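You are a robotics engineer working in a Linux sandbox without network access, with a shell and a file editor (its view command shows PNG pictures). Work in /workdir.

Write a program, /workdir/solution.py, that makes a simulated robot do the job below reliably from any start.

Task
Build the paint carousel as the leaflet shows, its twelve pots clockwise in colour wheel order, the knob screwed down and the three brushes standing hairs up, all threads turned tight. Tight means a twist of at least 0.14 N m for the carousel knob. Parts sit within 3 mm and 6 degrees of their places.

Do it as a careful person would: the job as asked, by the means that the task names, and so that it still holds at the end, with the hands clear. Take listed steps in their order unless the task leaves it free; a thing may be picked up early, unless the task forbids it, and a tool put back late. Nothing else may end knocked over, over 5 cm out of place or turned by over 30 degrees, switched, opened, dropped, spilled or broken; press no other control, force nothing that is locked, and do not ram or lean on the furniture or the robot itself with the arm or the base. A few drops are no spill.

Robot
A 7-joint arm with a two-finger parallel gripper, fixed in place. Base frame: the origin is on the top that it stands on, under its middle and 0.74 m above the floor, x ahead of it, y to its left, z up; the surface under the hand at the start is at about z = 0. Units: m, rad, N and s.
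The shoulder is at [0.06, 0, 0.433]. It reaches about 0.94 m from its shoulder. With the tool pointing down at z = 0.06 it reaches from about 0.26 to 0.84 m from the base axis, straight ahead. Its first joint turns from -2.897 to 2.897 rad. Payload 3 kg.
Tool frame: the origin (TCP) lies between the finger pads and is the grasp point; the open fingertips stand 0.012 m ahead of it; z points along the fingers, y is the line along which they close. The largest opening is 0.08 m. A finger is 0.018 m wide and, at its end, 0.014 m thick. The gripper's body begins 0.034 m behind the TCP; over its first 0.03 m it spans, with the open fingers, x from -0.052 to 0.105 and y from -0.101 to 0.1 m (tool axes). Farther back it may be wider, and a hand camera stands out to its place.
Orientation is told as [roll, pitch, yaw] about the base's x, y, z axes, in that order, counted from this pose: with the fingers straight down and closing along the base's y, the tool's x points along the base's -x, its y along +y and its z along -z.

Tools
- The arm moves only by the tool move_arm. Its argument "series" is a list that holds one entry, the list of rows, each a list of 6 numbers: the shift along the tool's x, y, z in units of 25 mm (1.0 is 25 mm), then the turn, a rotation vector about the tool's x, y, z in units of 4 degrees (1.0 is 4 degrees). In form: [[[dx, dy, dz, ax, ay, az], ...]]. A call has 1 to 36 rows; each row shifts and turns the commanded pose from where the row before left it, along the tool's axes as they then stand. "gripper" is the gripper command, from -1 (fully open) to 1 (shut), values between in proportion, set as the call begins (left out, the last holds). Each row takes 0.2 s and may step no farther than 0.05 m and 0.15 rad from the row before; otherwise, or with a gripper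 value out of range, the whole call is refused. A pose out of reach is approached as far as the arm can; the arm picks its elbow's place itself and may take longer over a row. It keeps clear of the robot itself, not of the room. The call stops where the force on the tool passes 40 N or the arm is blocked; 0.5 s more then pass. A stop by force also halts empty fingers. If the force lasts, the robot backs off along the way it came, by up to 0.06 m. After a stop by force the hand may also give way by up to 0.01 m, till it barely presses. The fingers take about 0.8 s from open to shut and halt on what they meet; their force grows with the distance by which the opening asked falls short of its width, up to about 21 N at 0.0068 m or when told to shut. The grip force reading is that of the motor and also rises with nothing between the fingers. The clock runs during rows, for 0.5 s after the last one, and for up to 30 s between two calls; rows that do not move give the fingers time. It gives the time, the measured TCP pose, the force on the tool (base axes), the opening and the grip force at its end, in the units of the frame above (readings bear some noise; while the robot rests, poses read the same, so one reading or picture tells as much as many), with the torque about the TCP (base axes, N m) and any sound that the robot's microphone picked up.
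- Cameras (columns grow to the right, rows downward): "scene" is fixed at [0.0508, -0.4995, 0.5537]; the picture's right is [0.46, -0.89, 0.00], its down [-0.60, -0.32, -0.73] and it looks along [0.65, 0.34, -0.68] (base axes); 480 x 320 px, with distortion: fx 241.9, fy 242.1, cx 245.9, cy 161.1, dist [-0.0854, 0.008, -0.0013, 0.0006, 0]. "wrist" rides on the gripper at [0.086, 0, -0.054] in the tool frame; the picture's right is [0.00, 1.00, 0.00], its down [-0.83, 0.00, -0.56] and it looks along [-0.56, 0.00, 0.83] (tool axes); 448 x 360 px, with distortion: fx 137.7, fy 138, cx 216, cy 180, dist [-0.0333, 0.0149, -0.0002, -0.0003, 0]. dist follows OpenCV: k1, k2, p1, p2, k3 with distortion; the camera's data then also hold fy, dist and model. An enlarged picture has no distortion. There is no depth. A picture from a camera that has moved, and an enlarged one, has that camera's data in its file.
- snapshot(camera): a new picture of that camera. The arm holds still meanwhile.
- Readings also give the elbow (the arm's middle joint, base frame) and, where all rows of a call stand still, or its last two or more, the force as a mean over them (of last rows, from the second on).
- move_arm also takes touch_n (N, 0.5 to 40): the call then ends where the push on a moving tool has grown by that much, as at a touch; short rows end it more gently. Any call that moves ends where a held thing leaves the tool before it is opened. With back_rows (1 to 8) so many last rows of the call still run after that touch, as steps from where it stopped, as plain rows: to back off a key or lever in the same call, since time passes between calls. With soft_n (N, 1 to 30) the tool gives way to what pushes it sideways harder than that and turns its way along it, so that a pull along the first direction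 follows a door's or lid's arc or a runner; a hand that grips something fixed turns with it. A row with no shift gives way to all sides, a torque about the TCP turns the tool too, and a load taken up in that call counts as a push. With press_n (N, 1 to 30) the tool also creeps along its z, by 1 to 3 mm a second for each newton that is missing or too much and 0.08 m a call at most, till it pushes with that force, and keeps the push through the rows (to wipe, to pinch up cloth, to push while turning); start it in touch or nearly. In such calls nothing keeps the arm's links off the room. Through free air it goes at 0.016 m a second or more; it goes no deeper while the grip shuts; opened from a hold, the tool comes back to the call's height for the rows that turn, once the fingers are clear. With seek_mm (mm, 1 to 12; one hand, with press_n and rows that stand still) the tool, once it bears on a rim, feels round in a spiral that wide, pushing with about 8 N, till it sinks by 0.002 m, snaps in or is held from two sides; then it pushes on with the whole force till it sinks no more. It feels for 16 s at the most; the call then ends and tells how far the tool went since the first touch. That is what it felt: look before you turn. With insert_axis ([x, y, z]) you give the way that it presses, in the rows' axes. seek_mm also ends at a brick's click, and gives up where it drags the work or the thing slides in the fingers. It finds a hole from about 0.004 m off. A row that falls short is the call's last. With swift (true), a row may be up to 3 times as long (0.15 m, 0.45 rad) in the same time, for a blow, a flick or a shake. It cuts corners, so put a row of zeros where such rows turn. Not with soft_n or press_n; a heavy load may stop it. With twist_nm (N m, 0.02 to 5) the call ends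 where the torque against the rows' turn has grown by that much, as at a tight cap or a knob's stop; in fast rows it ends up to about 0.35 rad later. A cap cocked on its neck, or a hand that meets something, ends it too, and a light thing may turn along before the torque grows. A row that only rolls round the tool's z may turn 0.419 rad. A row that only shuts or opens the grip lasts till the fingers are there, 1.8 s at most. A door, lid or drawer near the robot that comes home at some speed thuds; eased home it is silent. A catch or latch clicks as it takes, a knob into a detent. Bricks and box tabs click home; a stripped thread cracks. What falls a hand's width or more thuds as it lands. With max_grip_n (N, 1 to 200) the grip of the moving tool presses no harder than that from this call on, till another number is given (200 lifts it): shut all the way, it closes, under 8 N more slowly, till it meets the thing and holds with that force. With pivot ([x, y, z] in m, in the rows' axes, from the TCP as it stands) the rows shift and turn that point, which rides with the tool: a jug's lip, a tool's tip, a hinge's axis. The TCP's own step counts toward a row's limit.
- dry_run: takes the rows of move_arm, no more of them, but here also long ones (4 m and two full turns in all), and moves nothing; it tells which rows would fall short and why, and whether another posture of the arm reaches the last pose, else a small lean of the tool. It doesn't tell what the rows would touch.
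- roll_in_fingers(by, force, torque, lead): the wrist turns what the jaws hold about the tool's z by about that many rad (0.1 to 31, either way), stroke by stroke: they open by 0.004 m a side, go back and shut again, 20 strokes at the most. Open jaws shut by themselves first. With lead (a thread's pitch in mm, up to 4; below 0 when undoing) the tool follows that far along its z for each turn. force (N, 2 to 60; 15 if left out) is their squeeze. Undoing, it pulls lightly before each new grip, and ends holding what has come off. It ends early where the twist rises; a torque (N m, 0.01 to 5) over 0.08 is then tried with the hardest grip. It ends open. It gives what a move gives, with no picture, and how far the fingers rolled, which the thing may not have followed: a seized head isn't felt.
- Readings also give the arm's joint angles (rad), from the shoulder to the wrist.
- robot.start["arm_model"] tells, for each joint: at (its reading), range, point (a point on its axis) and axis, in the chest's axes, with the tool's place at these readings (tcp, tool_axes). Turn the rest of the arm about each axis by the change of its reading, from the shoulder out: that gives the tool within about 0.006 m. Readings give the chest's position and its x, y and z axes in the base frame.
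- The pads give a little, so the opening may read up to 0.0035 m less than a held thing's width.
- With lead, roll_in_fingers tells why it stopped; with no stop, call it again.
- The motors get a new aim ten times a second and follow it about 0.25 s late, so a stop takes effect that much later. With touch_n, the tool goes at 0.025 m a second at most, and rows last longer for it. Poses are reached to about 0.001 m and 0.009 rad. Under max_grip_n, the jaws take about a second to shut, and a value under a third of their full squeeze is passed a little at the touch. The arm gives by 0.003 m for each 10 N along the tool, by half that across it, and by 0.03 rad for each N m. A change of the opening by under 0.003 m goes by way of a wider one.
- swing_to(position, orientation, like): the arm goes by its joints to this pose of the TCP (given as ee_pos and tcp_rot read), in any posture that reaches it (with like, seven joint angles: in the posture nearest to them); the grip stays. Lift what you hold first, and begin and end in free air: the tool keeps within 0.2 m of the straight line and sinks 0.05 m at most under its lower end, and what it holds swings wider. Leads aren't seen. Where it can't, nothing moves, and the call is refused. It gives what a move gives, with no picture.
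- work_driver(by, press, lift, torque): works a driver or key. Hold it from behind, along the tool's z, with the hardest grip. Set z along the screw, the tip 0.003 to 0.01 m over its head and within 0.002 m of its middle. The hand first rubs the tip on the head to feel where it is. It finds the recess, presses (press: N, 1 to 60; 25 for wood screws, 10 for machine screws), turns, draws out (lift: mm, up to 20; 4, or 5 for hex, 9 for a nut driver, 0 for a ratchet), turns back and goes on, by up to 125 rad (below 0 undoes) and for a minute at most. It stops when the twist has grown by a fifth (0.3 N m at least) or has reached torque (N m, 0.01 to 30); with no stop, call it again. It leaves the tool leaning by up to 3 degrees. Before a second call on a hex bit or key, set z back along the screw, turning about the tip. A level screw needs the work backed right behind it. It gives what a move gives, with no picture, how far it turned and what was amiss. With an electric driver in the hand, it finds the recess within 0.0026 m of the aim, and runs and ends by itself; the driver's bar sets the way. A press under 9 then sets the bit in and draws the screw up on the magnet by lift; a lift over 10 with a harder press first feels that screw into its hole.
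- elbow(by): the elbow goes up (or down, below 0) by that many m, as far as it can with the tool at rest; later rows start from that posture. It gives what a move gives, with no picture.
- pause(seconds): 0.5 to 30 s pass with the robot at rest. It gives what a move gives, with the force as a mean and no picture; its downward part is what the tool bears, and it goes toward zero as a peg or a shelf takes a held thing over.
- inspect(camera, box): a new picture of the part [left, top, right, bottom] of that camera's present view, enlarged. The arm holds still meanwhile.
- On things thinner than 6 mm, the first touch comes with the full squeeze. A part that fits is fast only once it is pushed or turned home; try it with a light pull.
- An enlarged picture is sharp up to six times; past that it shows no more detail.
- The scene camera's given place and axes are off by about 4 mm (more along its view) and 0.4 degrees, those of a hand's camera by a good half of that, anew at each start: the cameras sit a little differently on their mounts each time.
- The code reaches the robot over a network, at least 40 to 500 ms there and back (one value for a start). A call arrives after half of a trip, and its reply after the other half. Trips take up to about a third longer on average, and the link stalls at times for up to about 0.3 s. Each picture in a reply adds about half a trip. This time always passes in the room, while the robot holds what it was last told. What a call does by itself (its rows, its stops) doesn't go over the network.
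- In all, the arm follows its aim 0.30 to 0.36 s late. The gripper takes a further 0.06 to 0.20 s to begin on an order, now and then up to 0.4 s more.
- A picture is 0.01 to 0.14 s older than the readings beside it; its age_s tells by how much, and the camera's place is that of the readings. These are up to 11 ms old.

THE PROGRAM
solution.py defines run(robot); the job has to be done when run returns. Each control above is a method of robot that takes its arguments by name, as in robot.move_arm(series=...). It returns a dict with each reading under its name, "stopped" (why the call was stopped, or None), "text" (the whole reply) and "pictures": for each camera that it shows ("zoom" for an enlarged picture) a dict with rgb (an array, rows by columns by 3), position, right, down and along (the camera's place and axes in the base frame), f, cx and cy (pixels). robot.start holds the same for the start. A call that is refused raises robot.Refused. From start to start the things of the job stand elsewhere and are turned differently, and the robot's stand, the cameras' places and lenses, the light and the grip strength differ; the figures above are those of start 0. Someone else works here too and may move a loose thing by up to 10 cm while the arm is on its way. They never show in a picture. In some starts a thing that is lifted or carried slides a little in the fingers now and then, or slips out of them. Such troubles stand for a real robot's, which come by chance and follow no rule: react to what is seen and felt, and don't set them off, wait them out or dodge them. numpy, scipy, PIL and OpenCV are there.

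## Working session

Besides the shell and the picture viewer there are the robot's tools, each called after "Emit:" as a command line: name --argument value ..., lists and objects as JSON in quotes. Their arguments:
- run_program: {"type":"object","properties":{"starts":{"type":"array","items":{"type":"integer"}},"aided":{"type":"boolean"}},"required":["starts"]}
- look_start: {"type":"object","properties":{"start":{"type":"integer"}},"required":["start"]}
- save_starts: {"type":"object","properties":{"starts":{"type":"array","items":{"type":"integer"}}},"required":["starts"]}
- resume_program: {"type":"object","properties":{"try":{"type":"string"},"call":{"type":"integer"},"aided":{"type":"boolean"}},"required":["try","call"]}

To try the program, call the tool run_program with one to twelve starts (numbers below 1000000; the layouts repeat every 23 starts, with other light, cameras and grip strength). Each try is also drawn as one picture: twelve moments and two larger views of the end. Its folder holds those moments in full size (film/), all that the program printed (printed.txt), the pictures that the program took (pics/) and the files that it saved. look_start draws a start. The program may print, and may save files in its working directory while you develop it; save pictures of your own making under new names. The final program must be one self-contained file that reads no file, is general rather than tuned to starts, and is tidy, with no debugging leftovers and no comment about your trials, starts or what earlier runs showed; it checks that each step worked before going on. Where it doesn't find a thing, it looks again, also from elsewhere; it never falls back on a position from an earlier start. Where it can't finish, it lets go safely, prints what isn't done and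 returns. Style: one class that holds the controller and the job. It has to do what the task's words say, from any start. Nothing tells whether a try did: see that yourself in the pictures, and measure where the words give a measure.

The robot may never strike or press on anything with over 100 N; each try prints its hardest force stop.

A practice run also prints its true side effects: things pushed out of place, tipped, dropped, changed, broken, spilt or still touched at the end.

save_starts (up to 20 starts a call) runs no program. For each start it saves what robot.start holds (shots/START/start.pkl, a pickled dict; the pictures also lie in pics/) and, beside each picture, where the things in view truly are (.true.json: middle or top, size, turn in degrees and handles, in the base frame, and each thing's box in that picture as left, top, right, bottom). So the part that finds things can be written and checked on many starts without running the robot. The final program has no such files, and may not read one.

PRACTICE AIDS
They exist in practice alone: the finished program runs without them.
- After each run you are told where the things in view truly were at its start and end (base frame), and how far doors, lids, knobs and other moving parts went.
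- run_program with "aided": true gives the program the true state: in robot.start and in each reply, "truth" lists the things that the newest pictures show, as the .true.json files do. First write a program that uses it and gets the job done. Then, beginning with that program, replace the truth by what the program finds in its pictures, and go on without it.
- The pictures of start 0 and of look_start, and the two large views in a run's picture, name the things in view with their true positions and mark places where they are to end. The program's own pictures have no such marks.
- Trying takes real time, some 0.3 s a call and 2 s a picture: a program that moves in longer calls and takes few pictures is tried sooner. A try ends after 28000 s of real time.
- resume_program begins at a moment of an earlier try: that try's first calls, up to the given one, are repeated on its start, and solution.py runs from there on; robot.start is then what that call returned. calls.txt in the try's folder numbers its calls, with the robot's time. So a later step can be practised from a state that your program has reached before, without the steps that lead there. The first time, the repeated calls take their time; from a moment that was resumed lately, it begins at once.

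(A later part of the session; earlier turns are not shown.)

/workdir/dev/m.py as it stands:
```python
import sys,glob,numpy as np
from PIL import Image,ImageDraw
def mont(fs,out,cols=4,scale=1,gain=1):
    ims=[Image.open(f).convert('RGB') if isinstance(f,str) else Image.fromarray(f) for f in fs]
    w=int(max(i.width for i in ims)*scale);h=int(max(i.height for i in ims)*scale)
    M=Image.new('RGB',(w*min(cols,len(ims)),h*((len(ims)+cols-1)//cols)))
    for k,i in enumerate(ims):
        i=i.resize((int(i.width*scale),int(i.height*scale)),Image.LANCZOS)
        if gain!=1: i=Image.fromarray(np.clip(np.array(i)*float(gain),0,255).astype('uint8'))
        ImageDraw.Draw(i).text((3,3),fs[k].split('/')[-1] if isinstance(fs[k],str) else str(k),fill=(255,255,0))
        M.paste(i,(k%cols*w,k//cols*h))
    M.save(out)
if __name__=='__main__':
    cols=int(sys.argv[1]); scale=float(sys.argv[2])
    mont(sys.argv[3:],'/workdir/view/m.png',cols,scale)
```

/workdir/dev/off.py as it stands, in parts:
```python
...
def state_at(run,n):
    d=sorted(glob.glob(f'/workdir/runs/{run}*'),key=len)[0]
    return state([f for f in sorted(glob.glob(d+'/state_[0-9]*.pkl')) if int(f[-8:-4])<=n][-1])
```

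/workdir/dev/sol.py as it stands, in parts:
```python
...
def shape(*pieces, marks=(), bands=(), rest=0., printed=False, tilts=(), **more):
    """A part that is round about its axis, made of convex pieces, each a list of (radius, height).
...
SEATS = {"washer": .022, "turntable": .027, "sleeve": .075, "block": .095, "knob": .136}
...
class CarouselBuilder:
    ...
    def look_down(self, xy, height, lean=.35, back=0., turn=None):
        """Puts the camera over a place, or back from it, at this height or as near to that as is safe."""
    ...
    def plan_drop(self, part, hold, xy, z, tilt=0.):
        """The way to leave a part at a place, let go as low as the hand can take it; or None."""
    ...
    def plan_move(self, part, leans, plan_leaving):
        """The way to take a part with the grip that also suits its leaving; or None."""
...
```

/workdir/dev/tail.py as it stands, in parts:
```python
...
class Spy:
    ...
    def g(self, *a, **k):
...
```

```bash
cd /workdir; grep -a -n "" runs/049_start227/log.txt | sed -n 1,200p | cut -c1-220; cat dev/off.py; cat dev/build.sh
```

```text
1:> build
2:  > step foot lost
3:    > get_bearings 1
4:      > survey 0.4200
5:        #1 move_arm t=3 rows=9 {} [0.4062, 0.3214, 0.4407] F [-0.1, -0.5, -0.7] T [-0.01, 0.0, 0.01] w 0.08 0.0  
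6:        #2 move_arm t=6 rows=11 {} [0.4806, -0.0004, 0.4985] F [0.8, 0.2, 0.1] T [-0.03, 0.0, 0.02] w 0.08 0.1  
7:        #3 inspect [0, 0, 448, 360]
8:        #4 inspect [122, 0, 310, 151]
9:        #5 inspect [142, 118, 290, 237]
10:        #6 move_arm t=8 rows=6 {} [0.4389, 0.1837, 0.5021] F [-0.3, 0.3, -0.2] T [-0.02, -0.05, 0.04] w 0.08 0.1  
11:        #7 inspect [0, 0, 448, 360]
12:        #8 inspect [122, 0, 310, 151]
13:        #9 inspect [142, 118, 290, 237]
14:        #10 move_arm t=11 rows=6 {} [0.3213, 0.3281, 0.5006] F [-0.1, -0.1, 0.0] T [0.02, 0.01, 0.02] w 0.08 0.1  
15:        #11 inspect [0, 0, 448, 360]
16:        #12 inspect [122, 0, 310, 151]
17:        #13 inspect [142, 118, 290, 237]
18:        #14 move_arm t=14 rows=6 {} [0.1508, 0.4098, 0.4997] F [-0.2, 0.3, 0.0] T [0.01, 0.0, -0.01] w 0.08 0.1  
19:        #15 inspect [0, 0, 448, 360]
20:        #16 inspect [122, 0, 310, 151]
21:        #17 inspect [142, 118, 290, 237]
22:        #18 move_arm t=17 rows=6 {} [-0.0343, 0.4078, 0.4994] F [1.3, 0.1, -0.2] T [-0.01, 0.01, 0.0] w 0.08 0.1  
23:        #19 inspect [0, 0, 448, 360]
24:        #20 inspect [122, 0, 310, 151]
25:        #21 inspect [142, 118, 290, 237]
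26:      < survey [15]  
27:      > map_room [15]
28:      > find_all [15]
29:        > find_rack [15]
30:          > locate [view] [brush 1] 0.0220
31:            fit fit_part [ 0.0013  0.001  -0.      0.     -0.      0.    ] support 0.83
32:          < locate brush 1@[0.5119 0.4402] z0.0050 t0.00 f-3.08 s0.83  TRUE [] 
33:          > locate [view] [brush 1] 0.0220
34:            fit fit_part [ 0.0013  0.0014 -0.      0.      0.     -0.    ] support 0.82
35:          < locate brush 1@[0.5599 0.4384] z0.0050 t0.00 f-1.20 s0.82  TRUE [] 
36:          > locate [view] [brush 1] 0.0220
37:            fit fit_part [ 0.0021  0.001  -0.     -0.     -0.     -0.    ] support 0.85
38:          < locate brush 1@[0.6087 0.4358] z0.0050 t0.00 f2.80 s0.85  TRUE [] 
39:        > find_parts [15] [foot,turntable,block]
40:        < find_parts {foot:[0.28  0.378],turntable:[-0.096  0.33 ],block:[0.11 0.32]}  
41:        > locate [view] [turntable] 0.0120
42:          fit fit_part [-0.0005  0.0003 -0.      0.     -0.      0.    ] support 0.84
43:        < locate turntable@[-0.0965  0.3291] z0.0000 t0.00 f-2.28 s0.84  
44:        > locate [view] [block] 0.0120
45:          fit fit_part [-0.0011  0.      0.     -0.      0.      0.    ] support 0.81
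46:        < locate block@[0.1089 0.32  ] z0.0000 t0.00 f0.31 s0.81  
47:        > find_parts [15] [15]
48:        < find_parts {washer:[0.176 0.17 ],red:[0.674 0.42 ],coral:[0.4   0.338],orange:[0.476 0.188],amber:[0.514 0.352],yellow:[0.67  0.334],lime:[0.386 0.184],green:[0.732 0.376],teal:[0.806 0.278],blue:[0.318 0.21
49:        > locate [view] [washer] 0.0120
50:          fit fit_part [ 0.0005 -0.0008 -0.      0.     -0.     -0.    ] support 0.75
51:        < locate washer@[0.1753 0.1704] z0.0120 t0.00 f-2.35 s0.75  
52:        > locate [view] [red] 0.0120
53:          fit fit_part [-0.0004 -0.0002 -0.      0.     -0.      0.    ] support 0.77
54:        < locate red@[0.6784 0.4222] z0.0000 t0.00 f-2.20 s0.77  
55:        > locate [view] [coral] 0.0120
56:          fit fit_part [-0.0004 -0.0003 -0.      0.     -0.     -0.    ] support 0.79
57:        < locate coral@[0.402  0.3401] z0.0000 t0.00 f-2.24 s0.79  
58:        > locate [view] [orange] 0.0120
59:          fit fit_part [-0.0006  0.0002 -0.      0.     -0.     -0.    ] support 0.61
60:        < locate orange@[0.4778 0.1882] z0.0000 t0.00 f-2.78 s0.61  
61:        > locate [view] [amber] 0.0120
62:          fit fit_part [-0.0004 -0.0006 -0.      0.     -0.     -0.    ] support 0.82
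63:        < locate amber@[0.5172 0.3526] z0.0000 t0.00 f-2.89 s0.82  
64:        > locate [view] [yellow] 0.0120
65:          fit fit_part [-0.001  -0.0004 -0.     -0.     -0.     -0.    ] support 0.82
66:        < locate yellow@[0.675 0.336] z0.0000 t0.00 f1.87 s0.82  
67:        > locate [view] [lime] 0.0120
68:          fit fit_part [-0.0001  0.0001 -0.      0.     -0.     -0.    ] support 0.68
69:        < locate lime@[0.3871 0.1829] z0.0000 t0.00 f-2.17 s0.68  
70:        > locate [view] [green] 0.0120
71:          fit fit_part [-0.0005 -0.0007 -0.     -0.     -0.     -0.    ] support 0.68
72:        < locate green@[0.7351 0.3765] z0.0000 t0.00 f3.01 s0.68  
73:        > locate [view] [teal] 0.0120
74:          fit fit_part [ 0.0007  0.0004 -0.      0.      0.      0.    ] support 0.86
75:        < locate teal@[0.8091 0.2808] z0.0000 t0.00 f-0.82 s0.86  
76:        > locate [view] [blue] 0.0120
77:          fit fit_part [ 0.0017 -0.0021 -0.     -0.      0.     -0.    ] support 0.46
78:        < locate blue@[0.3209 0.2099] z0.0000 t0.00 f1.01 s0.46  
79:        > locate [view] [indigo] 0.0120
80:          fit fit_part [ 0.0003 -0.0001 -0.      0.     -0.     -0.    ] support 0.78
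81:        < locate indigo@[0.6459 0.1419] z0.0000 t0.00 f-3.02 s0.78  
82:        > locate [view] [violet] 0.0120
83:          fit fit_part [ 0.     -0.0002 -0.      0.      0.     -0.    ] support 0.57
84:        < locate violet@[0.4236 0.2518] z0.0000 t0.00 f-1.32 s0.57  
85:        > locate [view] [magenta] 0.0120
86:          fit fit_part [ 0.0007  0.0007 -0.      0.      0.     -0.    ] support 0.77
87:        < locate magenta@[0.5979 0.5435] z0.0000 t0.00 f-0.96 s0.77  
88:        > locate [view] [sleeve] 0.0120
89:          fit fit_part [ 0.0003  0.0006 -0.     -0.     -0.     -0.    ] support 0.55
90:        < locate sleeve@[0.3367 0.2638] z0.0000 t0.00 f2.80 s0.55  
91:        > locate [view] [knob] 0.0120
92:          fit fit_part [-0.0008 -0.0004 -0.     -0.      0.     -0.    ] support 0.43
93:        < locate knob@[0.274  0.1236] z0.0000 t0.00 f0.14 s0.43  
94:      < find_all  lost [] cpu 2.1
95:      > calibrate 0.4000
96:        > look_down [0.1089 0.32  ] 0.2700 0 0.1000 -1.5000
97:          > travel [ 0.095   0.3211  0.216  -0.0809  0.    ] [[[[-0.0343  0.4078  0.4994  1.8034  0.08  ]],arr(18, 5),[[ 0.095   0.3211  0.216  -0.0809  0.    ]]],[ 1.462  -0.1628 -0.      2.9676  0.      0.3368  1.54
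98:            #22 move_arm t=24 rows=19 {} [0.0925, 0.322, 0.2162] F [-0.6, 0.4, 0.6] T [-0.02, 0.0, 0.01] w 0.08 0.0  
99:            > swing [ 0.095   0.3211  0.216  -0.0809  0.    ] [ 1.462  -0.1628 -0.      2.9676  0.      0.3368  1.5429]
100:              #23 swing_to t=26 rows=  [0.095, 0.3212, 0.2157] F [0.4, -0.2, -0.2] T [-0.03, 0.02, 0.0] w 0.08 0.1  
101:              #24 pause t=28 rows= {seconds:0.5000} [0.095, 0.3213, 0.2157] F [0.06, -0.25, -0.09] T [0.0, 0.03, 0.03] w 0.08 0.0  
102:            < swing True  
103:        #25 inspect [179, 124, 253, 184]
104:        > find_parts [view] [block] [[0.0389 0.25  ],[0.1789 0.39  ]]
105:        < find_parts {block:[0.1109 0.318 ]}  
106:        > look_down [0.1089 0.32  ] 0.1700 0.3500 0 -0.5600
107:          > travel [0.1467 0.3695 0.0898 0.9191 0.35  ] [[[[ 0.095   0.3213  0.2157 -0.079   0.003 ]],arr(10, 5),[[0.1467 0.3695 0.0898 0.9191 0.35  ]]],[1.3146 0.468  0.0058 2.4979 0.2696 0.5154 0.1437]]
108:            #26 move_arm t=31 rows=11 {} [0.1472, 0.3696, 0.09] F [0.3, -0.8, 0.1] T [-0.03, -0.02, -0.01] w 0.08 0.2  
109:        #27 inspect [147, 88, 287, 201]
110:        > find_parts [view] [block] [[0.0389 0.25  ],[0.1789 0.39  ]]
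111:        < find_parts {block:[0.1089 0.32  ]}  
112:        > look_down [0.1089 0.32  ] 0.2700 0 0.1000 0.3800
113:          > travel [0.1198 0.3464 0.216  1.9191 0.    ] [[[[0.1472 0.3696 0.09   0.9184 0.349 ]],arr(10, 5),[[0.1198 0.3464 0.216  1.9191 0.    ]]],[ 1.3997 -0.0901 -0.      2.8801  0.      0.3516 -0.5194]]
114:            #28 move_arm t=34 rows=11 {} [0.1197, 0.3455, 0.2155] F [0.0, 0.4, -0.6] T [-0.02, 0.03, 0.01] w 0.08 0.2  
115:        #29 inspect [187, 101, 268, 166]
116:        > find_parts [view] [block] [[0.0389 0.25  ],[0.1789 0.39  ]]
117:        < find_parts {block:[0.1069 0.318 ]}  
118:        > look_down [0.1089 0.32  ] 0.1700 0.3500 0 1.3200
119:          > travel [0.0535 0.3483 0.0898 2.6691 0.35  ] [[[[ 0.1197  0.3455  0.2155  1.916  -0.009 ]],arr(8, 5),[[0.0535 0.3483 0.0898 2.6691 0.35  ]]],[ 1.6084  0.4228 -0.0142  2.6176 -0.8543  0.4033 -0.2352]]
120:            #30 move_arm t=37 rows=9 {} [0.0547, 0.3474, 0.0907] F [-0.3, 0.7, -0.1] T [0.01, -0.01, 0.01] w 0.08 0.0  
121:        #31 inspect [147, 91, 285, 203]
122:        > find_parts [view] [block] [[0.0389 0.25  ],[0.1789 0.39  ]]
123:        < find_parts {block:[0.1069 0.316 ]}  
124:        > look_down [0.1089 0.32  ] 0.2700 0 0.1000 2.2600
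125:          > travel [0.121  0.3271 0.216  3.6691 0.    ] [[[[0.0547 0.3474 0.0907 2.674  0.35  ]],arr(10, 5),[[0.121  0.3271 0.216  3.6691 0.    ]]],[ 1.386  -0.1374 -0.      2.9379  0.      0.3411 -2.2831]]
126:            #32 move_arm t=40 rows=11 {} [0.1199, 0.3285, 0.2154] F [-0.3, -0.2, 0.0] T [0.0, -0.03, -0.02] w 0.08 0.0  
127:        #33 inspect [180, 124, 254, 184]
128:        > find_parts [view] [block] [[0.0389 0.25  ],[0.1789 0.39  ]]
129:        < find_parts {block:[0.1109 0.316 ]}  
130:        > look_down [0.1089 0.32  ] 0.1700 0.3500 0 3.2000
131:          > travel [0.0767 0.2667 0.1698 4.1691 0.35  ] [[[[0.1199 0.3285 0.2154 3.6632 0.    ]],arr(6, 5),[[0.0767 0.2667 0.1922 4.1691 0.35  ]
132: [0.0767 0.2667 0.1698 4.1691 0.35  ]]],[ 1.2968 -0.0931  0.      2.9037 -1.6521  0.0916 -1.2354]]
133:            #34 move_arm t=43 rows=7 {} [0.0797, 0.3263, 0.2143] F [0.7, 0.3, 0.0] T [0.02, -0.01, -0.01] w 0.08 0.1  
134:            #35 move_arm t=45 rows=4 {} [0.0778, 0.2665, 0.1708] F [0.3, -0.8, 0.5] T [0.0, 0.01, -0.02] w 0.08 0.0  
135:        #36 inspect [172, 111, 258, 180]
136:        > find_parts [view] [block] [[0.0389 0.25  ],[0.1789 0.39  ]]
137:        < find_parts {block:[0.1089 0.314 ]}  
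138:        fit calibrate [ 0.1093  0.3168 -0.0014 -0.0005 -0.0022 -0.0046  0.0018 -0.    ] support 0.88
139:      < calibrate  [-0.0014 -0.0005 -0.0022 -0.0046  0.0018 -0.    ] 
140:      > map_room [15]
141:      > fit_leaflet [15]
142:        fit fit_leaflet [-0.0027  0.0292  0.0148] support 0.32
143:      > find_all [15]
144:        > find_rack [15]
145:          > locate [view] [brush 1] 0.0220
146:            fit fit_part [ 0.0002  0.0001  0.     -0.     -0.      0.    ] support 0.84
147:          < locate brush 1@[0.5118 0.4363] z0.0050 t0.00 f2.01 s0.84  TRUE [] 
148:          > locate [view] [brush 1] 0.0220
149:            fit fit_part [ 0.0023  0.0004  0.      0.      0.     -0.    ] support 0.83
150:          < locate brush 1@[0.5597 0.4344] z0.0050 t0.00 f-1.06 s0.83  TRUE [] 
151:          > locate [view] [brush 1] 0.0220
152:            fit fit_part [ 0.0012  0.0025 -0.      0.     -0.     -0.    ] support 0.80
153:          < locate brush 1@[0.6066 0.4321] z0.0050 t0.00 f-2.48 s0.80  TRUE [] 
154:        > find_parts [15] [foot,turntable,block]
155:        < find_parts {foot:[0.28  0.376],turntable:[-0.094  0.326],block:[0.11  0.316]}  
156:        > locate [view] [turntable] 0.0120
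157:          fit fit_part [ 0.0004 -0.0002 -0.     -0.     -0.      0.    ] support 0.91
158:        < locate turntable@[-0.0936  0.3258] z0.0000 t0.00 f2.67 s0.91  
159:        > locate [view] [block] 0.0120
160:          fit fit_part [ 0.0001  0.0008  0.     -0.      0.     -0.    ] support 0.74
161:        < locate block@[0.1101 0.3156] z0.0000 t0.00 f0.13 s0.74  
162:        > find_parts [15] [15]
163:        < find_parts {washer:[0.174 0.166],red:[0.672 0.416],coral:[0.4   0.334],orange:[0.474 0.184],amber:[0.514 0.348],yellow:[0.668 0.33 ],lime:[0.384 0.18 ],green:[0.73  0.372],teal:[0.802 0.274],blue:[0.318 0.2
164:        > locate [view] [washer] 0.0120
165:          fit fit_part [ 0.0002 -0.0001 -0.      0.     -0.     -0.    ] support 0.89
166:        < locate washer@[0.1742 0.1659] z0.0120 t0.00 f-2.32 s0.89  
167:        > locate [view] [red] 0.0120
168:          fit fit_part [-0.0009 -0.0003 -0.      0.     -0.     -0.    ] support 0.72
169:        < locate red@[0.6759 0.4181] z0.0000 t0.00 f-1.88 s0.72  
170:        > locate [view] [coral] 0.0120
171:          fit fit_part [ 0.0004  0.0005 -0.      0.     -0.      0.    ] support 0.80
172:        < locate coral@[0.4016 0.3357] z0.0000 t0.00 f-2.24 s0.80  
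173:        > locate [view] [orange] 0.0120
174:          fit fit_part [-0.001   0.0007 -0.      0.     -0.      0.    ] support 0.70
175:        < locate orange@[0.4754 0.1847] z0.0000 t0.00 f-2.81 s0.70  
176:        > locate [view] [amber] 0.0120
177:          fit fit_part [-0.0003 -0.0002 -0.     -0.     -0.      0.    ] support 0.80
178:        < locate amber@[0.5149 0.349 ] z0.0000 t0.00 f2.83 s0.80  
179:        > locate [view] [yellow] 0.0120
180:          fit fit_part [-0.0002 -0.0003 -0.     -0.      0.      0.    ] support 0.79
181:        < locate yellow@[0.6726 0.3321] z0.0000 t0.00 f0.90 s0.79  
182:        > locate [view] [lime] 0.0120
183:          fit fit_part [ 0.0007 -0.0004 -0.      0.     -0.      0.    ] support 0.76
184:        < locate lime@[0.3847 0.1796] z0.0000 t0.00 f-2.10 s0.76  
185:        > locate [view] [green] 0.0120
186:          fit fit_part [ 0.0002 -0.0007 -0.     -0.     -0.     -0.    ] support 0.78
187:        < locate green@[0.7326 0.3725] z0.0000 t0.00 f3.00 s0.78  
188:        > locate [view] [teal] 0.0120
189:          fit fit_part [ 0.0008  0.0003 -0.      0.      0.     -0.    ] support 0.86
190:        < locate teal@[0.8064 0.2767] z0.0000 t0.00 f-0.56 s0.86  
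191:        > locate [view] [blue] 0.0120
192:          fit fit_part [-0.0004  0.001  -0.     -0.     -0.      0.    ] support 0.61
193:        < locate blue@[0.3176 0.209 ] z0.0000 t0.00 f2.01 s0.61  
194:        > locate [view] [indigo] 0.0120
195:          fit fit_part [-0.0004 -0.0005 -0.      0.     -0.     -0.    ] support 0.88
196:        < locate indigo@[0.642  0.1395] z0.0000 t0.00 f-3.13 s0.88  
197:        > locate [view] [violet] 0.0120
198:          fit fit_part [-0.0005 -0.0009 -0.      0.     -0.      0.    ] support 0.68
199:        < locate violet@[0.4207 0.2483] z0.0000 t0.00 f-1.68 s0.68  
200:        > locate [view] [magenta] 0.0120
import sys,glob,json,pickle,numpy as np,cv2
sys.path.insert(0,'/workdir/dev')
import sol
from sol import *
from m import mont
from types import SimpleNamespace as NS
np.set_printoptions(precision=4,suppress=True,linewidth=200)
def pic(f):
    j=json.load(open(f[:-4]+'.json')); j['rgb']=cv2.imread(f)[...,::-1].copy(); return j
def fresh(s):
    st=pickle.load(open(f'/workdir/shots/{s}/start.pkl','rb')); return sol.CarouselBuilder(NS(start=st))
def state(f):
    c=CarouselBuilder.__new__(CarouselBuilder); c.__dict__.update(pickle.load(open(f,'rb')))
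    for p in c.parts.values(): p.shape=SHAPES[p.kind]
    return c
def zooms(run): return sorted(glob.glob(sorted(glob.glob(f'/workdir/runs/{run}*'),key=len)[0]+'/pics/*zoom.png'),key=lambda f:int(f.split('/')[-1].split('_')[0]))
import re
def shots(run):
    d=sorted(glob.glob(f'/workdir/runs/{run}*'),key=len)[0]
    n=[int(m) for m in re.findall(r"#(\d+) inspect",open(d+"/log.txt",errors="ignore").read())]; z=zooms(run)
    return dict(zip(n,z[len(z)-len(n):] if len(z)==len(n)+1 else z))
def state_at(run,n):
    d=sorted(glob.glob(f'/workdir/runs/{run}*'),key=len)[0]
    return state([f for f in sorted(glob.glob(d+'/state_[0-9]*.pkl')) if int(f[-8:-4])<=n][-1])
#!/bin/sh
# usage: build.sh [final | dev [state.pkl]]
cd /workdir
cat src/*.py > dev/sol.py
case "$1" in
final) cp dev/sol.py solution.py;;
dev) python - "$2" <<'PY'
import sys,base64,zlib,re
t=open('/workdir/dev/tail.py').read()
if sys.argv[1]:
    n=int(re.search(r'state_(\d+)',sys.argv[1]).group(1))
    t=t.replace('#STATE_HERE','STATE=%r\nDEVOPT["call"]=%d'%(base64.b64encode(zlib.compress(open(sys.argv[1],'rb').read())),n))
open('/workdir/solution.py','w').write(open('/workdir/dev/sol.py').read()+t+open('/workdir/dev/opt.py').read())
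PY
;;
esac
```

```bash
cd /workdir; grep -a -v "fit fit_part\|> locate\|inspect" runs/049_start227/log.txt | awk '/step turntable/{f=1} f' | head -150 | cut -c1-250; ls runs/049_start227/state_*
```

```text
  > step turntable loose
    > mount turntable
      > place_for turntable
        > make_room
          > measure_post
            > look_down [0.2784 0.3778] 0.3000
              > travel [0.3096 0.4317 0.2198 1.0466 0.35  ] [[[[0.2602 0.3485 0.1358 1.046  0.002 ]],arr(6, 5),[[0.3096 0.4317 0.2198 1.0466 0.35  ]]],[ 1.0463  0.3598 -0.      2.1301 -0.0001  1.0017 -0.0001]]
                #70 move_arm t=111 rows=7 {} [0.3088, 0.4319, 0.2201] F [0.1, 0.8, -0.2] T [-0.04, -0.01, 0.0] w 0.0682 0.1  
            > follow_moves
              > find_parts [view] [13] [[-0.0216  0.0792],[0.5784 0.6792]] 0.6000
              < find_parts {coral:[0.4004 0.3372],orange:[0.4724 0.1892],amber:[0.5124 0.3492],lime:[0.3864 0.1832],blue:[0.3184 0.2112],violet:[0.4204 0.2512],sleeve:[0.3404 0.2632],block:[0.1104 0.3152],knob:[0.2744 0.1272]}  
            < follow_moves False  
            fit sight_post [0.2785 0.378 ] support 0.98
          < measure_post  [0.2785 0.378 ] 
          > plan_move amber [14] fn
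          < plan_move plan([0.5149 0.349  0.038  0.7184 0.    ] cost 0.00 z 0.000 tilt 0.00 n1/1)  
          > plan_move lime [14] fn
          < plan_move plan([ 0.3847  0.1796  0.038  -0.3008  0.    ] cost 0.04 z 0.000 tilt 0.00 n1/1)  
          > plan_move blue [14] fn
          < plan_move plan([ 0.3176  0.209   0.038  -1.1685  0.25  ] cost 0.29 z 0.000 tilt 0.00 n1/1)  
          > plan_move violet [14] fn
          < plan_move plan([0.4207 0.2483 0.038  2.4068 0.    ] cost 0.38 z 0.000 tilt 0.00 n1/1)  
          > plan_move block [14] fn
          < plan_move plan([0.1101 0.3156 0.03   4.0875 0.12  ] cost 2.76 z 0.000 tilt 0.00 n1/1)  
          > move_aside coral
            > take coral fn
              > plan_move coral [14] fn
              < plan_move plan([0.4016 0.3357 0.038  0.7537 0.    ] cost 0.00 z 0.000 tilt 0.00 n1/1)  
              #73 move_arm t=114 rows=3 {gripper:-0.1500} [0.3089, 0.4319, 0.2201] F [-0.03, -0.15, 0.11] T [0.01, -0.02, 0.01] w 0.0461 0.0  
              > travel [0.4016 0.3357 0.093  0.7537 0.    ]
                #74 move_arm t=117 rows=9 {} [0.4021, 0.3354, 0.0939] F [0.0, -0.3, 0.4] T [0.01, 0.0, -0.02] w 0.0461 0.0  
              > follow_moves
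                > find_parts [view] [13] [[ 0.0396 -0.0226],[0.6396 0.5774]] 0.6000
                < find_parts {coral:[0.4016 0.3354],orange:[0.4716 0.1894],yellow:[0.6376 0.3214],lime:[0.3876 0.1874],violet:[0.4196 0.2494],sleeve:[0.6176 0.4734],knob:[0.5256 0.4714]}  
              < follow_moves False  
              > measure_part coral
                < locate coral@[0.4014 0.3366] z0.0000 t0.00 f1.15 s0.94  
                < locate coral@[0.4014 0.3365] z0.0000 t0.00 f0.71 s0.95  
              #77 move_arm t=119 rows=2 {} [0.4015, 0.3367, 0.093] F [-0.1, 0.7, 0.8] T [-0.01, 0.0, 0.02] w 0.0461 0.0  
              #78 move_arm t=122 rows=7 {touch_n:4.0000} [0.401, 0.337, 0.0369] F [0.3, -0.2, 0.5] T [0.01, 0.01, -0.04] w 0.0461 0.1  
              #79 move_arm t=124 rows=2 {} [0.4018, 0.3365, 0.0383] F [-0.1, 0.9, -1.0] T [0.0, 0.01, 0.0] w 0.0461 0.0  
              #80 move_arm t=125 rows=3 {gripper:1.0000} [0.4016, 0.3366, 0.0383] F [0.06, 0.03, 0.15] T [0.0, -0.02, 0.01] w 0.0337 23.1  
              > learn_hold True
                fit search_hold [ 0.0018 -0.0002  0.0383 -0.002 ] support 0.92
                fit search_hold [ 0.0018 -0.0002  0.0383 -0.002 ] support 0.96
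                fit search_hold [ 0.0018 -0.0002  0.0383 -0.002 ] support 0.94
                fit search_hold [ 0.0018 -0.0002  0.0383 -0.002 ] support 0.94
                fit search_hold [ 0.0018 -0.0002  0.0383 -0.002 ] support 0.97
              < learn_hold  hold([ 0.0018 -0.0002  0.0383] -0.002) 
              #82 move_arm t=127 rows=3 {} [0.4014, 0.3359, 0.0461] F [0.4, 0.5, -0.6] T [0.0, -0.01, -0.02] w 0.0337 23.2  
              #83 move_arm t=129 rows=4 {} [0.4005, 0.3364, 0.1061] F [0.4, 0.5, -0.4] T [0.02, 0.01, 0.01] w 0.0337 23.4  
            < take True  
            > put_down [6]
              > bring fn
                > travel [ 0.5857  0.2405  0.1063  0.4065 -0.002 ]
                  #84 move_arm t=130 rows=2 {} [0.4008, 0.3369, 0.1141] F [0.7, 0.9, 0.1] T [0.01, -0.02, -0.01] w 0.0337 22.4  
                  #85 move_arm t=133 rows=11 {} [0.5865, 0.2411, 0.1127] F [0.3, 0.8, -1.3] T [0.04, 0.02, 0.03] w 0.0337 23.3  
                  #86 move_arm t=134 rows=2 {} [0.5855, 0.2402, 0.1063] F [0.0, 0.2, -0.4] T [-0.02, 0.0, 0.04] w 0.0337 22.6  
                > measure_hold
                  fit measure_hold [ 0.0017 -0.0002  0.0383 -0.002 ] support 0.97
                < measure_hold False hold([ 0.0018 -0.0002  0.0383] -0.002) 
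              < bring plan([ 0.5857  0.2405  0.0383  0.4065 -0.002 ] cost 0.00 z 0.000 tilt 0.00 n1/1)  
              > lower 0.0000 True
                #88 move_arm t=138 rows=14 {touch_n:6.0000} [0.5855, 0.2399, 0.043] F [0.0, 0.7, -0.6] T [0.03, 0.03, 0.01] w 0.0337 23.1  
                #89 move_arm t=141 rows=6 {touch_n:3.0000} [0.5856, 0.24, 0.0382] F [0.8, 0.0, 0.7] T [0.01, -0.01, 0.03] w 0.0337 22.2 STOP stopped in row 6: the force on the tool changed by as much a {'stopped in row 6': "the force on the tool chan
              > release plan([ 0.5857  0.2405  0.0383  0.4065 -0.002 ] cost 0.00 z 0.000 tilt 0.00 n1/1) 0.0000 loose
                #90 move_arm t=142 rows=3 {gripper:-0.1500} [0.5856, 0.2399, 0.0381] F [-0.11, 0.11, -0.2] T [0.01, 0.0, -0.01] w 0.0457 0.1  
                #91 move_arm t=144 rows=4 {} [0.5864, 0.2394, 0.0502] F [0.6, 0.2, 0.5] T [0.0, -0.01, -0.03] w 0.0457 0.0  
                #92 move_arm t=145 rows=3 {} [0.5853, 0.2403, 0.0929] F [0.0, -0.4, -0.6] T [0.01, -0.05, -0.01] w 0.0457 0.0  
              > sits coral [0.584 0.24 ] 0.0000 0.0080
                > look_down [0.584 0.24 ] 0.2046 0 0.1200 None
                  > travel [0.5531 0.2258 0.1506 0.4295 0.    ] [[[[ 0.5853  0.2403  0.0929  0.408  -0.002 ]],arr(3, 5),[[0.5531 0.2258 0.1506 0.4295 0.    ]]],[ 0.4293  0.4878 -0.      2.229  -0.0001  0.4248 -0.0002]]
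                    #93 move_arm t=147 rows=4 {} [0.5528, 0.2254, 0.15] F [0.5, 0.5, -0.6] T [-0.02, 0.03, 0.01] w 0.0457 0.1  
                < locate coral@[0.5845 0.2405] z0.0000 t0.00 f0.67 s0.87  
                > is_overturned view coral@[0.5845 0.2405] z0.0000 t0.00 f0.67 s0.87
                < is_overturned False  
              < sits True  
          > measure_post
            > look_down [0.2785 0.378 ] 0.3000
              > travel [0.3096 0.4319 0.2198 1.0468 0.35  ] [[[[0.5528 0.2254 0.15   0.428  0.003 ]],arr(14, 5),[[0.3096 0.4319 0.2198 1.0468 0.35  ]]],[ 1.0465  0.3602 -0.      2.1293 -0.0001  1.002  -0.0001]]
                #95 move_arm t=151 rows=15 {} [0.3093, 0.4326, 0.2205] F [-0.1, 0.5, -0.2] T [-0.01, 0.02, -0.01] w 0.0457 0.0  
            > follow_moves
              > find_parts [view] [13] [[-0.0212  0.08  ],[0.5788 0.68  ]] 0.6000
              < find_parts {coral:[0.5768 0.246 ],orange:[0.4728 0.19  ],amber:[0.5108 0.35  ],lime:[0.3848 0.184 ],blue:[0.3188 0.212 ],violet:[0.4208 0.25  ],sleeve:[0.3408 0.262 ],block:[0.1108 0.316 ],knob:[0.2748 0.128 ]}  
            < follow_moves False  
            fit sight_post [0.2786 0.3781] support 1.00
          < measure_post  [0.2786 0.3781] 
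          > plan_move amber [14] fn
          < plan_move plan([0.5149 0.349  0.038  0.7184 0.    ] cost 0.00 z 0.000 tilt 0.00 n1/1)  
          > plan_move lime [14] fn
          < plan_move plan([ 0.3847  0.1796  0.038  -0.3008  0.    ] cost 0.04 z 0.000 tilt 0.00 n1/1)  
          > plan_move blue [14] fn
          < plan_move plan([ 0.3176  0.209   0.038  -1.1685  0.25  ] cost 0.29 z 0.000 tilt 0.00 n1/1)  
          > plan_move violet [14] fn
          < plan_move plan([0.4207 0.2483 0.038  2.4068 0.    ] cost 0.39 z 0.000 tilt 0.00 n1/1)  
          > plan_move block [14] fn
          < plan_move plan([0.1101 0.3156 0.03   4.0875 0.12  ] cost 2.76 z 0.000 tilt 0.00 n1/1)  
          > move_aside sleeve
            > take sleeve fn
              > plan_move sleeve [14] fn
              < plan_move plan([0.3359 0.2593 0.0165 1.9494 0.25  ] cost 0.75 z 0.000 tilt 0.00 n1/1)  
              #98 move_arm t=154 rows=3 {gripper:0.0000} [0.3095, 0.4325, 0.2204] F [0.03, 0.19, 0.02] T [0.01, 0.01, 0.0] w 0.04 0.0  
              > travel [0.3359 0.2593 0.082  1.9494 0.25  ]
                #99 move_arm t=157 rows=10 {} [0.3354, 0.2594, 0.1391] F [0.3, -0.2, -0.1] T [0.0, 0.01, 0.02] w 0.04 0.1  
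                #100 move_arm t=159 rows=4 {} [0.3358, 0.2587, 0.0815] F [0.6, 0.4, -0.8] T [0.01, -0.01, 0.02] w 0.04 0.1  
              > follow_moves
                > find_parts [view] [12] [[ 0.0619 -0.1048],[0.6619 0.4952]] 0.6000
                < find_parts {orange:[0.4719 0.1852],amber:[0.5119 0.3472],lime:[0.3859 0.1812],blue:[0.3199 0.2092],violet:[0.4199 0.2492],knob:[0.2759 0.1232]}  
              < follow_moves False  
              > measure_part sleeve
                < locate sleeve@[0.3417 0.2605] z0.0000 t0.00 f-1.33 s0.91  
                < locate sleeve@[0.3417 0.2605] z0.0000 t0.00 f-1.31 s0.92  
              #103 move_arm t=161 rows=2 {} [0.3419, 0.2613, 0.0827] F [-0.4, -0.5, -0.2] T [0.0, 0.0, -0.01] w 0.04 0.1  
              #104 move_arm t=162 rows=2 {} [0.3416, 0.2601, 0.0817] F [-0.1, 1.0, -0.2] T [0.04, 0.0, 0.01] w 0.04 0.1  
              #105 move_arm t=166 rows=8 {touch_n:4.0000} [0.3416, 0.2607, 0.017] F [-0.4, 0.3, 0.9] T [-0.03, 0.03, -0.02] w 0.04 0.1  
              #106 move_arm t=168 rows=3 {gripper:1.0000} [0.3415, 0.2606, 0.0169] F [0.05, 0.09, 0.08] T [0.02, -0.02, 0.01] w 0.0235 22.8  
              > learn_hold True
                fit search_hold [ 0.0019 -0.0003  0.0169  0.248 ] support 0.54
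                fit search_hold [ 0.0019 -0.0003  0.0169  0.248 ] support 0.54
                fit search_hold [ 0.0011 -0.0003  0.0169  0.248 ] support 0.50
                fit search_hold [ 0.0019 -0.0003  0.0169  0.248 ] support 0.54
                fit search_hold [ 0.0011 -0.0003  0.0169  0.248 ] support 0.50
              < learn_hold  hold([ 0.0019 -0.0003  0.0169] 0.248) 
              #108 move_arm t=170 rows=3 {} [0.342, 0.26, 0.0242] F [0.4, 0.7, 0.1] T [-0.04, 0.01, 0.0] w 0.0235 22.7  
              #109 move_arm t=171 rows=4 {} [0.3406, 0.2603, 0.0843] F [-0.3, -0.8, -0.1] T [0.04, 0.02, 0.0] w 0.0235 22.9  
            < take True  
            > put_down [6]
              > bring fn
                > travel [0.4059 0.0399 0.0849 0.0928 0.248 ]
                  #110 move_arm t=172 rows=2 {} [0.3414, 0.26, 0.0919] F [0.9, 0.8, 0.8] T [0.05, 0.01, 0.0] w 0.0235 23.3  
                  #111 move_arm t=177 rows=18 {} [0.4049, 0.0403, 0.0916] F [0.3, 0.4, 0.5] T [-0.03, 0.01, 0.01] w 0.0235 22.7  
                  #112 move_arm t=178 rows=2 {} [0.4061, 0.0402, 0.0848] F [0.6, -0.2, 0.6] T [-0.02, 0.04, 0.01] w 0.0235 23.2  
                > measure_hold
                  fit measure_hold [ 0.0018 -0.0003  0.0169  0.248 ] support 0.91
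                < measure_hold False hold([ 0.0019 -0.0003  0.0169] 0.248) 
              < bring plan([0.4059 0.0399 0.0169 0.0928 0.248 ] cost 0.06 z 0.000 tilt 0.00 n1/1)  
              > lower 0.0000 True
                #114 move_arm t=182 rows=14 {touch_n:6.0000} [0.407, 0.0398, 0.0207] F [-1.3, 0.1, 0.7] T [-0.02, 0.0, -0.01] w 0.0235 22.7  
                #115 move_arm t=184 rows=5 {touch_n:3.0000} [0.4071, 0.0399, 0.0168] F [0.5, -0.4, 0.5] T [0.0, 0.02, -0.01] w 0.0235 22.8 STOP stopped in row 5: the force on the tool changed by as much a {'stopped in row 5': "the force on the tool c
              > release plan([0.4059 0.0399 0.0169 0.0928 0.248 ] cost 0.06 z 0.000 tilt 0.00 n1/1) 0.0000 loose
                #116 move_arm t=186 rows=3 {gripper:0.0000} [0.4071, 0.0399, 0.0168] F [0.23, 0.13, 0.24] T [0.02, 0.0, 0.01] w 0.0404 0.0  
                #117 move_arm t=187 rows=3 {} [0.4069, 0.0397, 0.0283] F [-0.5, 0.4, 0.0] T [0.0, -0.02, 0.0] w 0.0404 0.0  
                #118 move_arm t=189 rows=4 {} [0.4069, 0.0407, 0.0821] F [0.4, -0.3, 0.0] T [-0.01, -0.01, -0.03] w 0.0404 0.1  
              > sits sleeve [0.404 0.04 ] 0.0000 0.0080
                > look_down [0.404 0.04 ] 0.1759 0 0.1200 None
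                  > travel [0.3702 0.0361 0.162  0.1158 0.    ] [[[[0.4069 0.0407 0.0889 0.089  0.243 ]],arr(4, 5),[[0.3702 0.0361 0.162  0.1158 0.    ]]],[ 0.1154  0.0675 -0.      2.9731 -0.0002  0.101  -0.0002]]
                    #119 move_arm t=190 rows=2 {} [0.4071, 0.0405, 0.0885] F [0.2, -0.3, -0.4] T [0.01, 0.0, -0.01] w 0.0404 0.1  
                    #120 move_arm t=192 rows=5 {} [0.3695, 0.036, 0.1622] F [0.4, -0.3, -1.1] T [0.0, 0.02, 0.04] w 0.0404 0.1  
                < locate sleeve@[0.4064 0.0409] z0.0000 t0.00 f2.65 s0.86  
                > is_overturned view sleeve@[0.4064 0.0409] z0.0000 t0.00 f2.65 s0.86
runs/049_start227/state_0000.pkl
runs/049_start227/state_0036.pkl
runs/049_start227/state_0069.pkl
runs/049_start227/state_0138.pkl
runs/049_start227/state_0150.pkl
runs/049_start227/state_0159.pkl
runs/049_start227/state_0169.pkl
runs/049_start227/state_0180.pkl
runs/049_start227/state_0189.pkl
runs/049_start227/state_0198.pkl
runs/049_start227/state_0208.pkl
runs/049_start227/state_0218.pkl
runs/049_start227/state_0228.pkl
runs/049_start227/state_0239.pkl
```

```bash
cd /workdir; grep -a -v "fit fit_part\|> locate\|inspect" runs/049_start227/log.txt | awk '/step turntable/{f=1} f' | sed -n '175,300p' | cut -c1-220
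```

```text
      > take turntable fn
        > plan_move turntable [7] fn
        < plan_move plan([-0.0936  0.3258  0.036   1.8145  0.85  ] cost 0.02 z 0.000 tilt 0.00 n3/1)  cpu 2.3
        #125 move_arm t=202 rows=3 {gripper:-0.3000} [0.3105, 0.4314, 0.2199] F [0.16, 0.34, -0.11] T [-0.01, 0.02, -0.02] w 0.0522 0.1  
        > travel [-0.0936  0.3258  0.095   1.8145  0.85  ]
          #126 move_arm t=208 rows=22 {} [-0.0919, 0.3253, 0.0956] F [-1.1, 0.2, 0.0] T [-0.02, 0.02, 0.02] w 0.0522 0.1  
          > swing [-0.0936  0.3258  0.095   1.8145  0.85  ] [1.9583 0.6447 0.0016 2.1755 0.1176 1.1685 0.0507]
            #127 swing_to t=210 rows=  [-0.0939, 0.326, 0.0951] F [-0.5, 0.2, -0.5] T [0.03, 0.04, 0.01] w 0.0522 0.0  
            #128 pause t=211 rows= {seconds:0.5000} [-0.0937, 0.3259, 0.095] F [-0.13, -0.13, -0.05] T [0.0, 0.0, -0.01] w 0.0522 0.0  
          < swing True  
        > follow_moves
          > find_parts [view] [turntable,block] [[-0.3897  0.0121],[0.2103 0.6121]] 0.6000
          < find_parts {block:[0.1083 0.3181]}  
        < follow_moves False  
        > measure_part turntable
          > look_down [-0.0936  0.3258] 0.2180 0.2000 0.0600
            > travel [-0.1099  0.3755  0.148   1.5115  0.2   ] [[[[-0.0937  0.3259  0.095   1.8125  0.854 ]],arr(7, 5),[[-0.1099  0.3755  0.148   1.5115  0.2   ]]],[1.9837 0.2995 0.0028 2.5446 0.1948 0.4837 0.294 ]]
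              #131 move_arm t=214 rows=8 {} [-0.1101, 0.3748, 0.1483] F [0.7, -0.2, 0.3] T [0.06, 0.02, -0.03] w 0.0522 0.0  
        ! measure_part RuntimeError('the turntable is not where it was')
      ! take RuntimeError('the turntable is not where it was')
    ! mount RuntimeError('the turntable is not where it was')
  ! step RuntimeError('the turntable is not where it was')
  > recover
    #133 move_arm t=216 rows=2 {} [-0.1097, 0.3745, 0.15] F [-0.8, -0.6, 0.3] T [0.0, 0.02, -0.03] w 0.0522 0.1  
    > measure_post
      > look_down [0.2785 0.378 ] 0.3000
        > travel [0.3317 0.4104 0.2198 0.5467 0.35  ] [[[[-0.1097  0.3745  0.15    1.512   0.194 ]],arr(21, 5),[[0.3317 0.4104 0.2198 0.5467 0.35  ]]],[0.945  0.3331 0.0013 2.1774 0.1628 0.9616 0.284 ]]
          #134 move_arm t=221 rows=22 {} [0.3321, 0.4112, 0.2201] F [-0.7, -0.1, -0.1] T [-0.02, 0.01, 0.0] w 0.0522 0.0  
          > swing [0.3317 0.4104 0.2198 0.5467 0.35  ] [0.945  0.3331 0.0013 2.1774 0.1628 0.9616 0.284 ]
            #135 swing_to t=223 rows=  [0.3319, 0.4105, 0.2202] F [-0.2, 0.4, -0.6] T [0.02, 0.01, 0.01] w 0.0522 0.0  
            #136 pause t=224 rows= {seconds:0.5000} [0.332, 0.4106, 0.2199] F [0.02, -0.29, 0.09] T [-0.01, 0.01, 0.0] w 0.0522 0.1  
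          < swing True  
      > follow_moves
        > find_parts [view] [12] [[-0.0204  0.0795],[0.5796 0.6795]] 0.6000
        < find_parts {coral:[0.5776 0.2435],orange:[0.4716 0.1895],lime:[0.3856 0.1835],blue:[0.3176 0.2115],violet:[0.4196 0.2515],sleeve:[0.4676 0.4335],block:[0.1096 0.3155],knob:[0.2736 0.1235]}  
      < follow_moves False  
      fit sight_post [0.2785 0.3782] support 1.00
    < measure_post  [0.2785 0.3782] 
  > step turntable lost
    > find turntable
      > look_down [-0.0936  0.3258] 0.3300 0.3500 0.0000 None
        > travel [-0.0899  0.3879  0.2498  1.5115  0.35  ] [[[[0.332  0.4106 0.2199 0.5473 0.353 ]],arr(20, 5),[[-0.0899  0.3879  0.2498  1.5115  0.35  ]]],[1.8949 0.0897 0.0003 2.4401 0.1591 0.9442 0.2687]]
          #139 move_arm t=230 rows=21 {} [-0.0898, 0.3881, 0.248] F [0.3, 0.0, 0.5] T [0.0, 0.03, 0.0] w 0.0522 0.1  
          > swing [-0.0899  0.3879  0.2498  1.5115  0.35  ] [1.8949 0.0897 0.0003 2.4401 0.1591 0.9442 0.2687]
            #140 swing_to t=232 rows=  [-0.0901, 0.3881, 0.2495] F [0.4, -0.6, -0.3] T [-0.01, 0.0, 0.02] w 0.0522 0.0  
            #141 pause t=233 rows= {seconds:0.5000} [-0.0902, 0.3881, 0.2494] F [-0.06, -0.03, -0.16] T [0.01, 0.01, -0.01] w 0.0522 0.1  
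          < swing True  
      > blobs [view,view] turntable 0.0200 [[-0.356 -0.12 ],[0.908 0.716]]
      < blobs [rec]  
      > examine turntable [-0.1413  0.3891]
        > look_down [-0.1413  0.3891] 0.2950 0.3500 0
          > travel [-0.14    0.4513  0.2148  1.5484  0.35  ] [[[[-0.0902  0.3881  0.2494  1.507   0.354 ]],arr(4, 5),[[-0.14    0.4513  0.2148  1.5484  0.35  ]]],[1.9473 0.3466 0.0014 2.1725 0.1641 0.953  0.2828]]
            #144 move_arm t=235 rows=5 {} [-0.1408, 0.4517, 0.2155] F [-0.4, -0.5, -0.7] T [0.04, 0.01, -0.02] w 0.0522 0.0  
        > blobs [view] turntable 0.0240 [[-0.2923  0.2381],[0.0097 0.5401]] 0.0010
        < blobs [rec]  
        > look_down [-0.1432  0.3927] 0.2950 0 0.1100
        ! look_down RuntimeError('the camera cannot get a view from above')
      ! examine RuntimeError('the camera cannot get a view from above')
      > look_down [-0.0936  0.3258] 0.3300 0.0000 0.1200 2.5000
      ! look_down RuntimeError('the camera cannot get a view from above')
    ! find RuntimeError('the camera cannot get a view from above')
  ! step RuntimeError('the camera cannot get a view from above')
  > recover
    #146 move_arm t=238 rows=2 {} [-0.1405, 0.4515, 0.2171] F [0.0, -1.1, -0.2] T [0.01, 0.0, 0.05] w 0.0522 0.1  
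    > measure_post
      > look_down [0.2785 0.3782] 0.3000
        > travel [0.3317 0.4106 0.2198 0.5468 0.35  ] [[[[-0.1405  0.4515  0.2171  1.553   0.344 ]],arr(20, 5),[[0.3317 0.4106 0.2198 0.5468 0.35  ]]],[0.9451 0.3336 0.0013 2.1766 0.1628 0.9619 0.2841]]
          #147 move_arm t=243 rows=21 {} [0.3319, 0.4109, 0.2224] F [0.2, -0.2, -0.1] T [-0.02, 0.0, -0.03] w 0.0522 0.2  
          #148 move_arm t=244 rows=2 {} [0.3312, 0.4101, 0.2199] F [0.3, 0.6, -0.4] T [-0.04, -0.03, 0.0] w 0.0522 0.0  
      > follow_moves
        > find_parts [view] [12] [[-0.0213  0.0788],[0.5787 0.6788]] 0.6000
        < find_parts {coral:[0.5767 0.2448],orange:[0.4707 0.1888],lime:[0.3847 0.1848],blue:[0.3167 0.2108],violet:[0.4187 0.2508],sleeve:[0.4667 0.4308],block:[0.1107 0.3148],knob:[0.2727 0.1248]}  
      < follow_moves False  
      fit sight_post [0.2783 0.3779] support 0.97
    < measure_post  [0.2783 0.3779] 
  > step turntable lost
    > find turntable
      > look_down [-0.0936  0.3258] 0.3300 0.3500 0.0000 None
        > travel [-0.0899  0.3879  0.2498  1.5115  0.35  ] [[[[0.3312 0.4101 0.2199 0.548  0.349 ]],arr(20, 5),[[-0.0899  0.3879  0.2498  1.5115  0.35  ]]],[1.8949 0.0897 0.0003 2.4401 0.1591 0.9442 0.2687]]
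          #151 move_arm t=250 rows=21 {} [-0.0895, 0.3897, 0.249] F [0.7, -0.5, 0.6] T [0.02, -0.02, 0.01] w 0.0522 0.1  
      > blobs [view,view] turntable 0.0200 [[-0.356 -0.12 ],[0.908 0.716]]
      < blobs [rec]  
      > examine turntable [-0.142   0.3902]
        > look_down [-0.142   0.3902] 0.2950 0.3500 0
          > travel [-0.1406  0.4525  0.2148  1.5485  0.35  ] [[[[-0.0895  0.3897  0.249   1.5077  0.349 ]],arr(4, 5),[[-0.1406  0.4525  0.2148  1.5485  0.35  ]]],[1.9476 0.3497 0.0014 2.1676 0.1639 0.9549 0.2833]]
            #154 move_arm t=252 rows=5 {} [-0.1406, 0.4512, 0.2142] F [-0.3, -0.9, 0.1] T [0.0, 0.04, -0.02] w 0.0522 0.1  
        > blobs [view] turntable 0.0240 [[-0.293   0.2392],[0.009  0.5412]] 0.0010
        < blobs [rec]  
        > look_down [-0.1433  0.3926] 0.2950 0 0.1100
        ! look_down RuntimeError('the camera cannot get a view from above')
      ! examine RuntimeError('the camera cannot get a view from above')
      > look_down [-0.0936  0.3258] 0.3300 0.0000 0.1200 2.5000
      ! look_down RuntimeError('the camera cannot get a view from above')
    ! find RuntimeError('the camera cannot get a view from above')
  ! step RuntimeError('the camera cannot get a view from above')
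  > recover
    #156 move_arm t=254 rows=2 {} [-0.1406, 0.4513, 0.2163] F [-0.8, 0.5, -0.1] T [-0.01, -0.03, 0.0] w 0.0522 0.0  
    > measure_post
      > look_down [0.2783 0.3779] 0.3000
        > travel [0.3315 0.4103 0.2198 0.5469 0.35  ] [[[[-0.1406  0.4513  0.2163  1.5513  0.354 ]],arr(20, 5),[[0.3315 0.4103 0.2198 0.5469 0.35  ]]],[0.9452 0.3329 0.0013 2.1778 0.1629 0.9615 0.284 ]]
          #157 move_arm t=260 rows=21 {} [0.332, 0.409, 0.2206] F [0.3, 0.2, 0.0] T [-0.04, 0.02, 0.02] w 0.0522 0.1  
      > follow_moves
        > find_parts [view] [12] [[-0.0204  0.0778],[0.5796 0.6778]] 0.6000
        < find_parts {coral:[0.5776 0.2438],amber:[0.4756 0.1858],lime:[0.3856 0.1838],blue:[0.3176 0.2098],violet:[0.4196 0.2498],sleeve:[0.4676 0.4298],block:[0.1096 0.3158],knob:[0.2736 0.1238]}  
      < follow_moves False  
      fit sight_post [0.2786 0.3779] support 1.00
    < measure_post  [0.2786 0.3779] 
  > step turntable lost
    > find turntable
      > look_down [-0.0936  0.3258] 0.3300 0.3500 0.0000 None
        > travel [-0.0899  0.3879  0.2498  1.5115  0.35  ] [[[[0.332  0.409  0.2206 0.5467 0.351 ]],arr(20, 5),[[-0.0899  0.3879  0.2498  1.5115  0.35  ]]],[1.8949 0.0897 0.0003 2.4401 0.1591 0.9442 0.2687]]
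          #160 move_arm t=265 rows=21 {} [-0.0902, 0.3892, 0.2494] F [0.0, 0.1, 0.5] T [-0.01, 0.05, -0.01] w 0.0522 0.1  
      > blobs [view,view] turntable 0.0200 [[-0.356 -0.12 ],[0.908 0.716]]
      < blobs [rec]  
      > examine turntable [-0.1421  0.3905]
        > look_down [-0.1421  0.3905] 0.2950 0.3500 0
          > travel [-0.1407  0.4528  0.2148  1.5483  0.35  ] [[[[-0.0902  0.3892  0.2494  1.5107  0.346 ]],arr(4, 5),[[-0.1407  0.4528  0.2148  1.5483  0.35  ]]],[1.9474 0.3503 0.0014 2.1665 0.1639 0.9553 0.2835]]
            #163 move_arm t=268 rows=5 {} [-0.1413, 0.4519, 0.2141] F [-0.2, 0.2, -0.6] T [0.02, 0.0, -0.03] w 0.0522 0.1  
        > blobs [view] turntable 0.0240 [[-0.2931  0.2395],[0.0089 0.5415]] 0.0010
        < blobs [rec]  
        > look_down [-0.1433  0.3927] 0.2950 0 0.1100
        ! look_down RuntimeError('the camera cannot get a view from above')
      ! examine RuntimeError('the camera cannot get a view from above')
      > look_down [-0.0936  0.3258] 0.3300 0.0000 0.1200 2.5000
      ! look_down RuntimeError('the camera cannot get a view from above')
    ! find RuntimeError('the camera cannot get a view from above')
```

```bash
cd /workdir; sh dev/build.sh; cd dev; cat > t227.py <<'E'
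from off import *
import time
c=state_at('049_start227',150)
print(c.walls,c.leaflet,c.table,c.pose)
class Got(Exception): pass
def trav(pose,route=None): raise Got(pose)
c.travel=trav
def ld(*a):
    t=time.time()
    try: c.look_down(*a)
    except Got as g: return g.args[0], round(time.time()-t,1)
    except RuntimeError as e: return None, round(time.time()-t,1)
xy=np.array([-.1432,.3927])
for a in [(.295,0,.11),(.295,.15,.11),(.295,.35,.11),(.295,.35,0),(.295,0,.05),(.295,0,0),(.295,.2,.06),(.33,0,.12,2.5),(.33,0,.12,None),(.33,.35,0,2.5)]:
    print(a,ld(xy,*a))
tt=c.parts['turntable']; tt.xy=xy; tt.state='loose'; tt.z=0.
p=c.plan_move(tt,tt.shape.leans,lambda h:c.plan_drop(tt,h,c.foot.xy,SEATS['turntable']))
print(p and p.pose, p and p.cost)
E
python t227.py; nproc
```

```text
[array([0.   , 1.   , 0.   , 0.698]), array([-1.   ,  0.   ,  0.   ,  0.338])] namespace(middle=array([0.2667, 0.4813]), back=array([-0.0148,  0.9999]), along=array([-0.9999, -0.0148]), half=0.213) [[ 0.     1.     0.     0.696]
 [-1.     0.     0.     0.336]
 [-0.    -1.     0.     0.1  ]
 [ 1.    -0.     0.     0.888]] [0.3312 0.4101 0.2199 0.548  0.349 ]
(0.295, 0, 0.11) (None, 0.5)
(0.295, 0.15, 0.11) (None, 0.6)
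(0.295, 0.35, 0.11) (None, 0.5)
(0.295, 0.35, 0) (array([-0.1418,  0.455 ,  0.2148,  1.5483,  0.35  ]), 0.1)
(0.295, 0, 0.05) (array([-0.162 ,  0.4949,  0.241 ,  1.0483,  0.    ]), 0.2)
(0.295, 0, 0) (array([-0.1413,  0.4787,  0.241 ,  1.5483,  0.    ]), 0.0)
(0.295, 0.2, 0.06) (array([-0.1705,  0.4735,  0.225 ,  0.7983,  0.2   ]), 0.2)
(0.33, 0, 0.12, 2.5) (None, 0.3)
(0.33, 0, 0.12, None) (array([-0.1648,  0.5046,  0.276 ,  3.2983,  0.    ]), 0.3)
(0.33, 0.35, 0, 2.5) (None, 0.3)
[-0.1432  0.3927  0.036   1.7643  0.85  ] 0.02461218274685429
2
```

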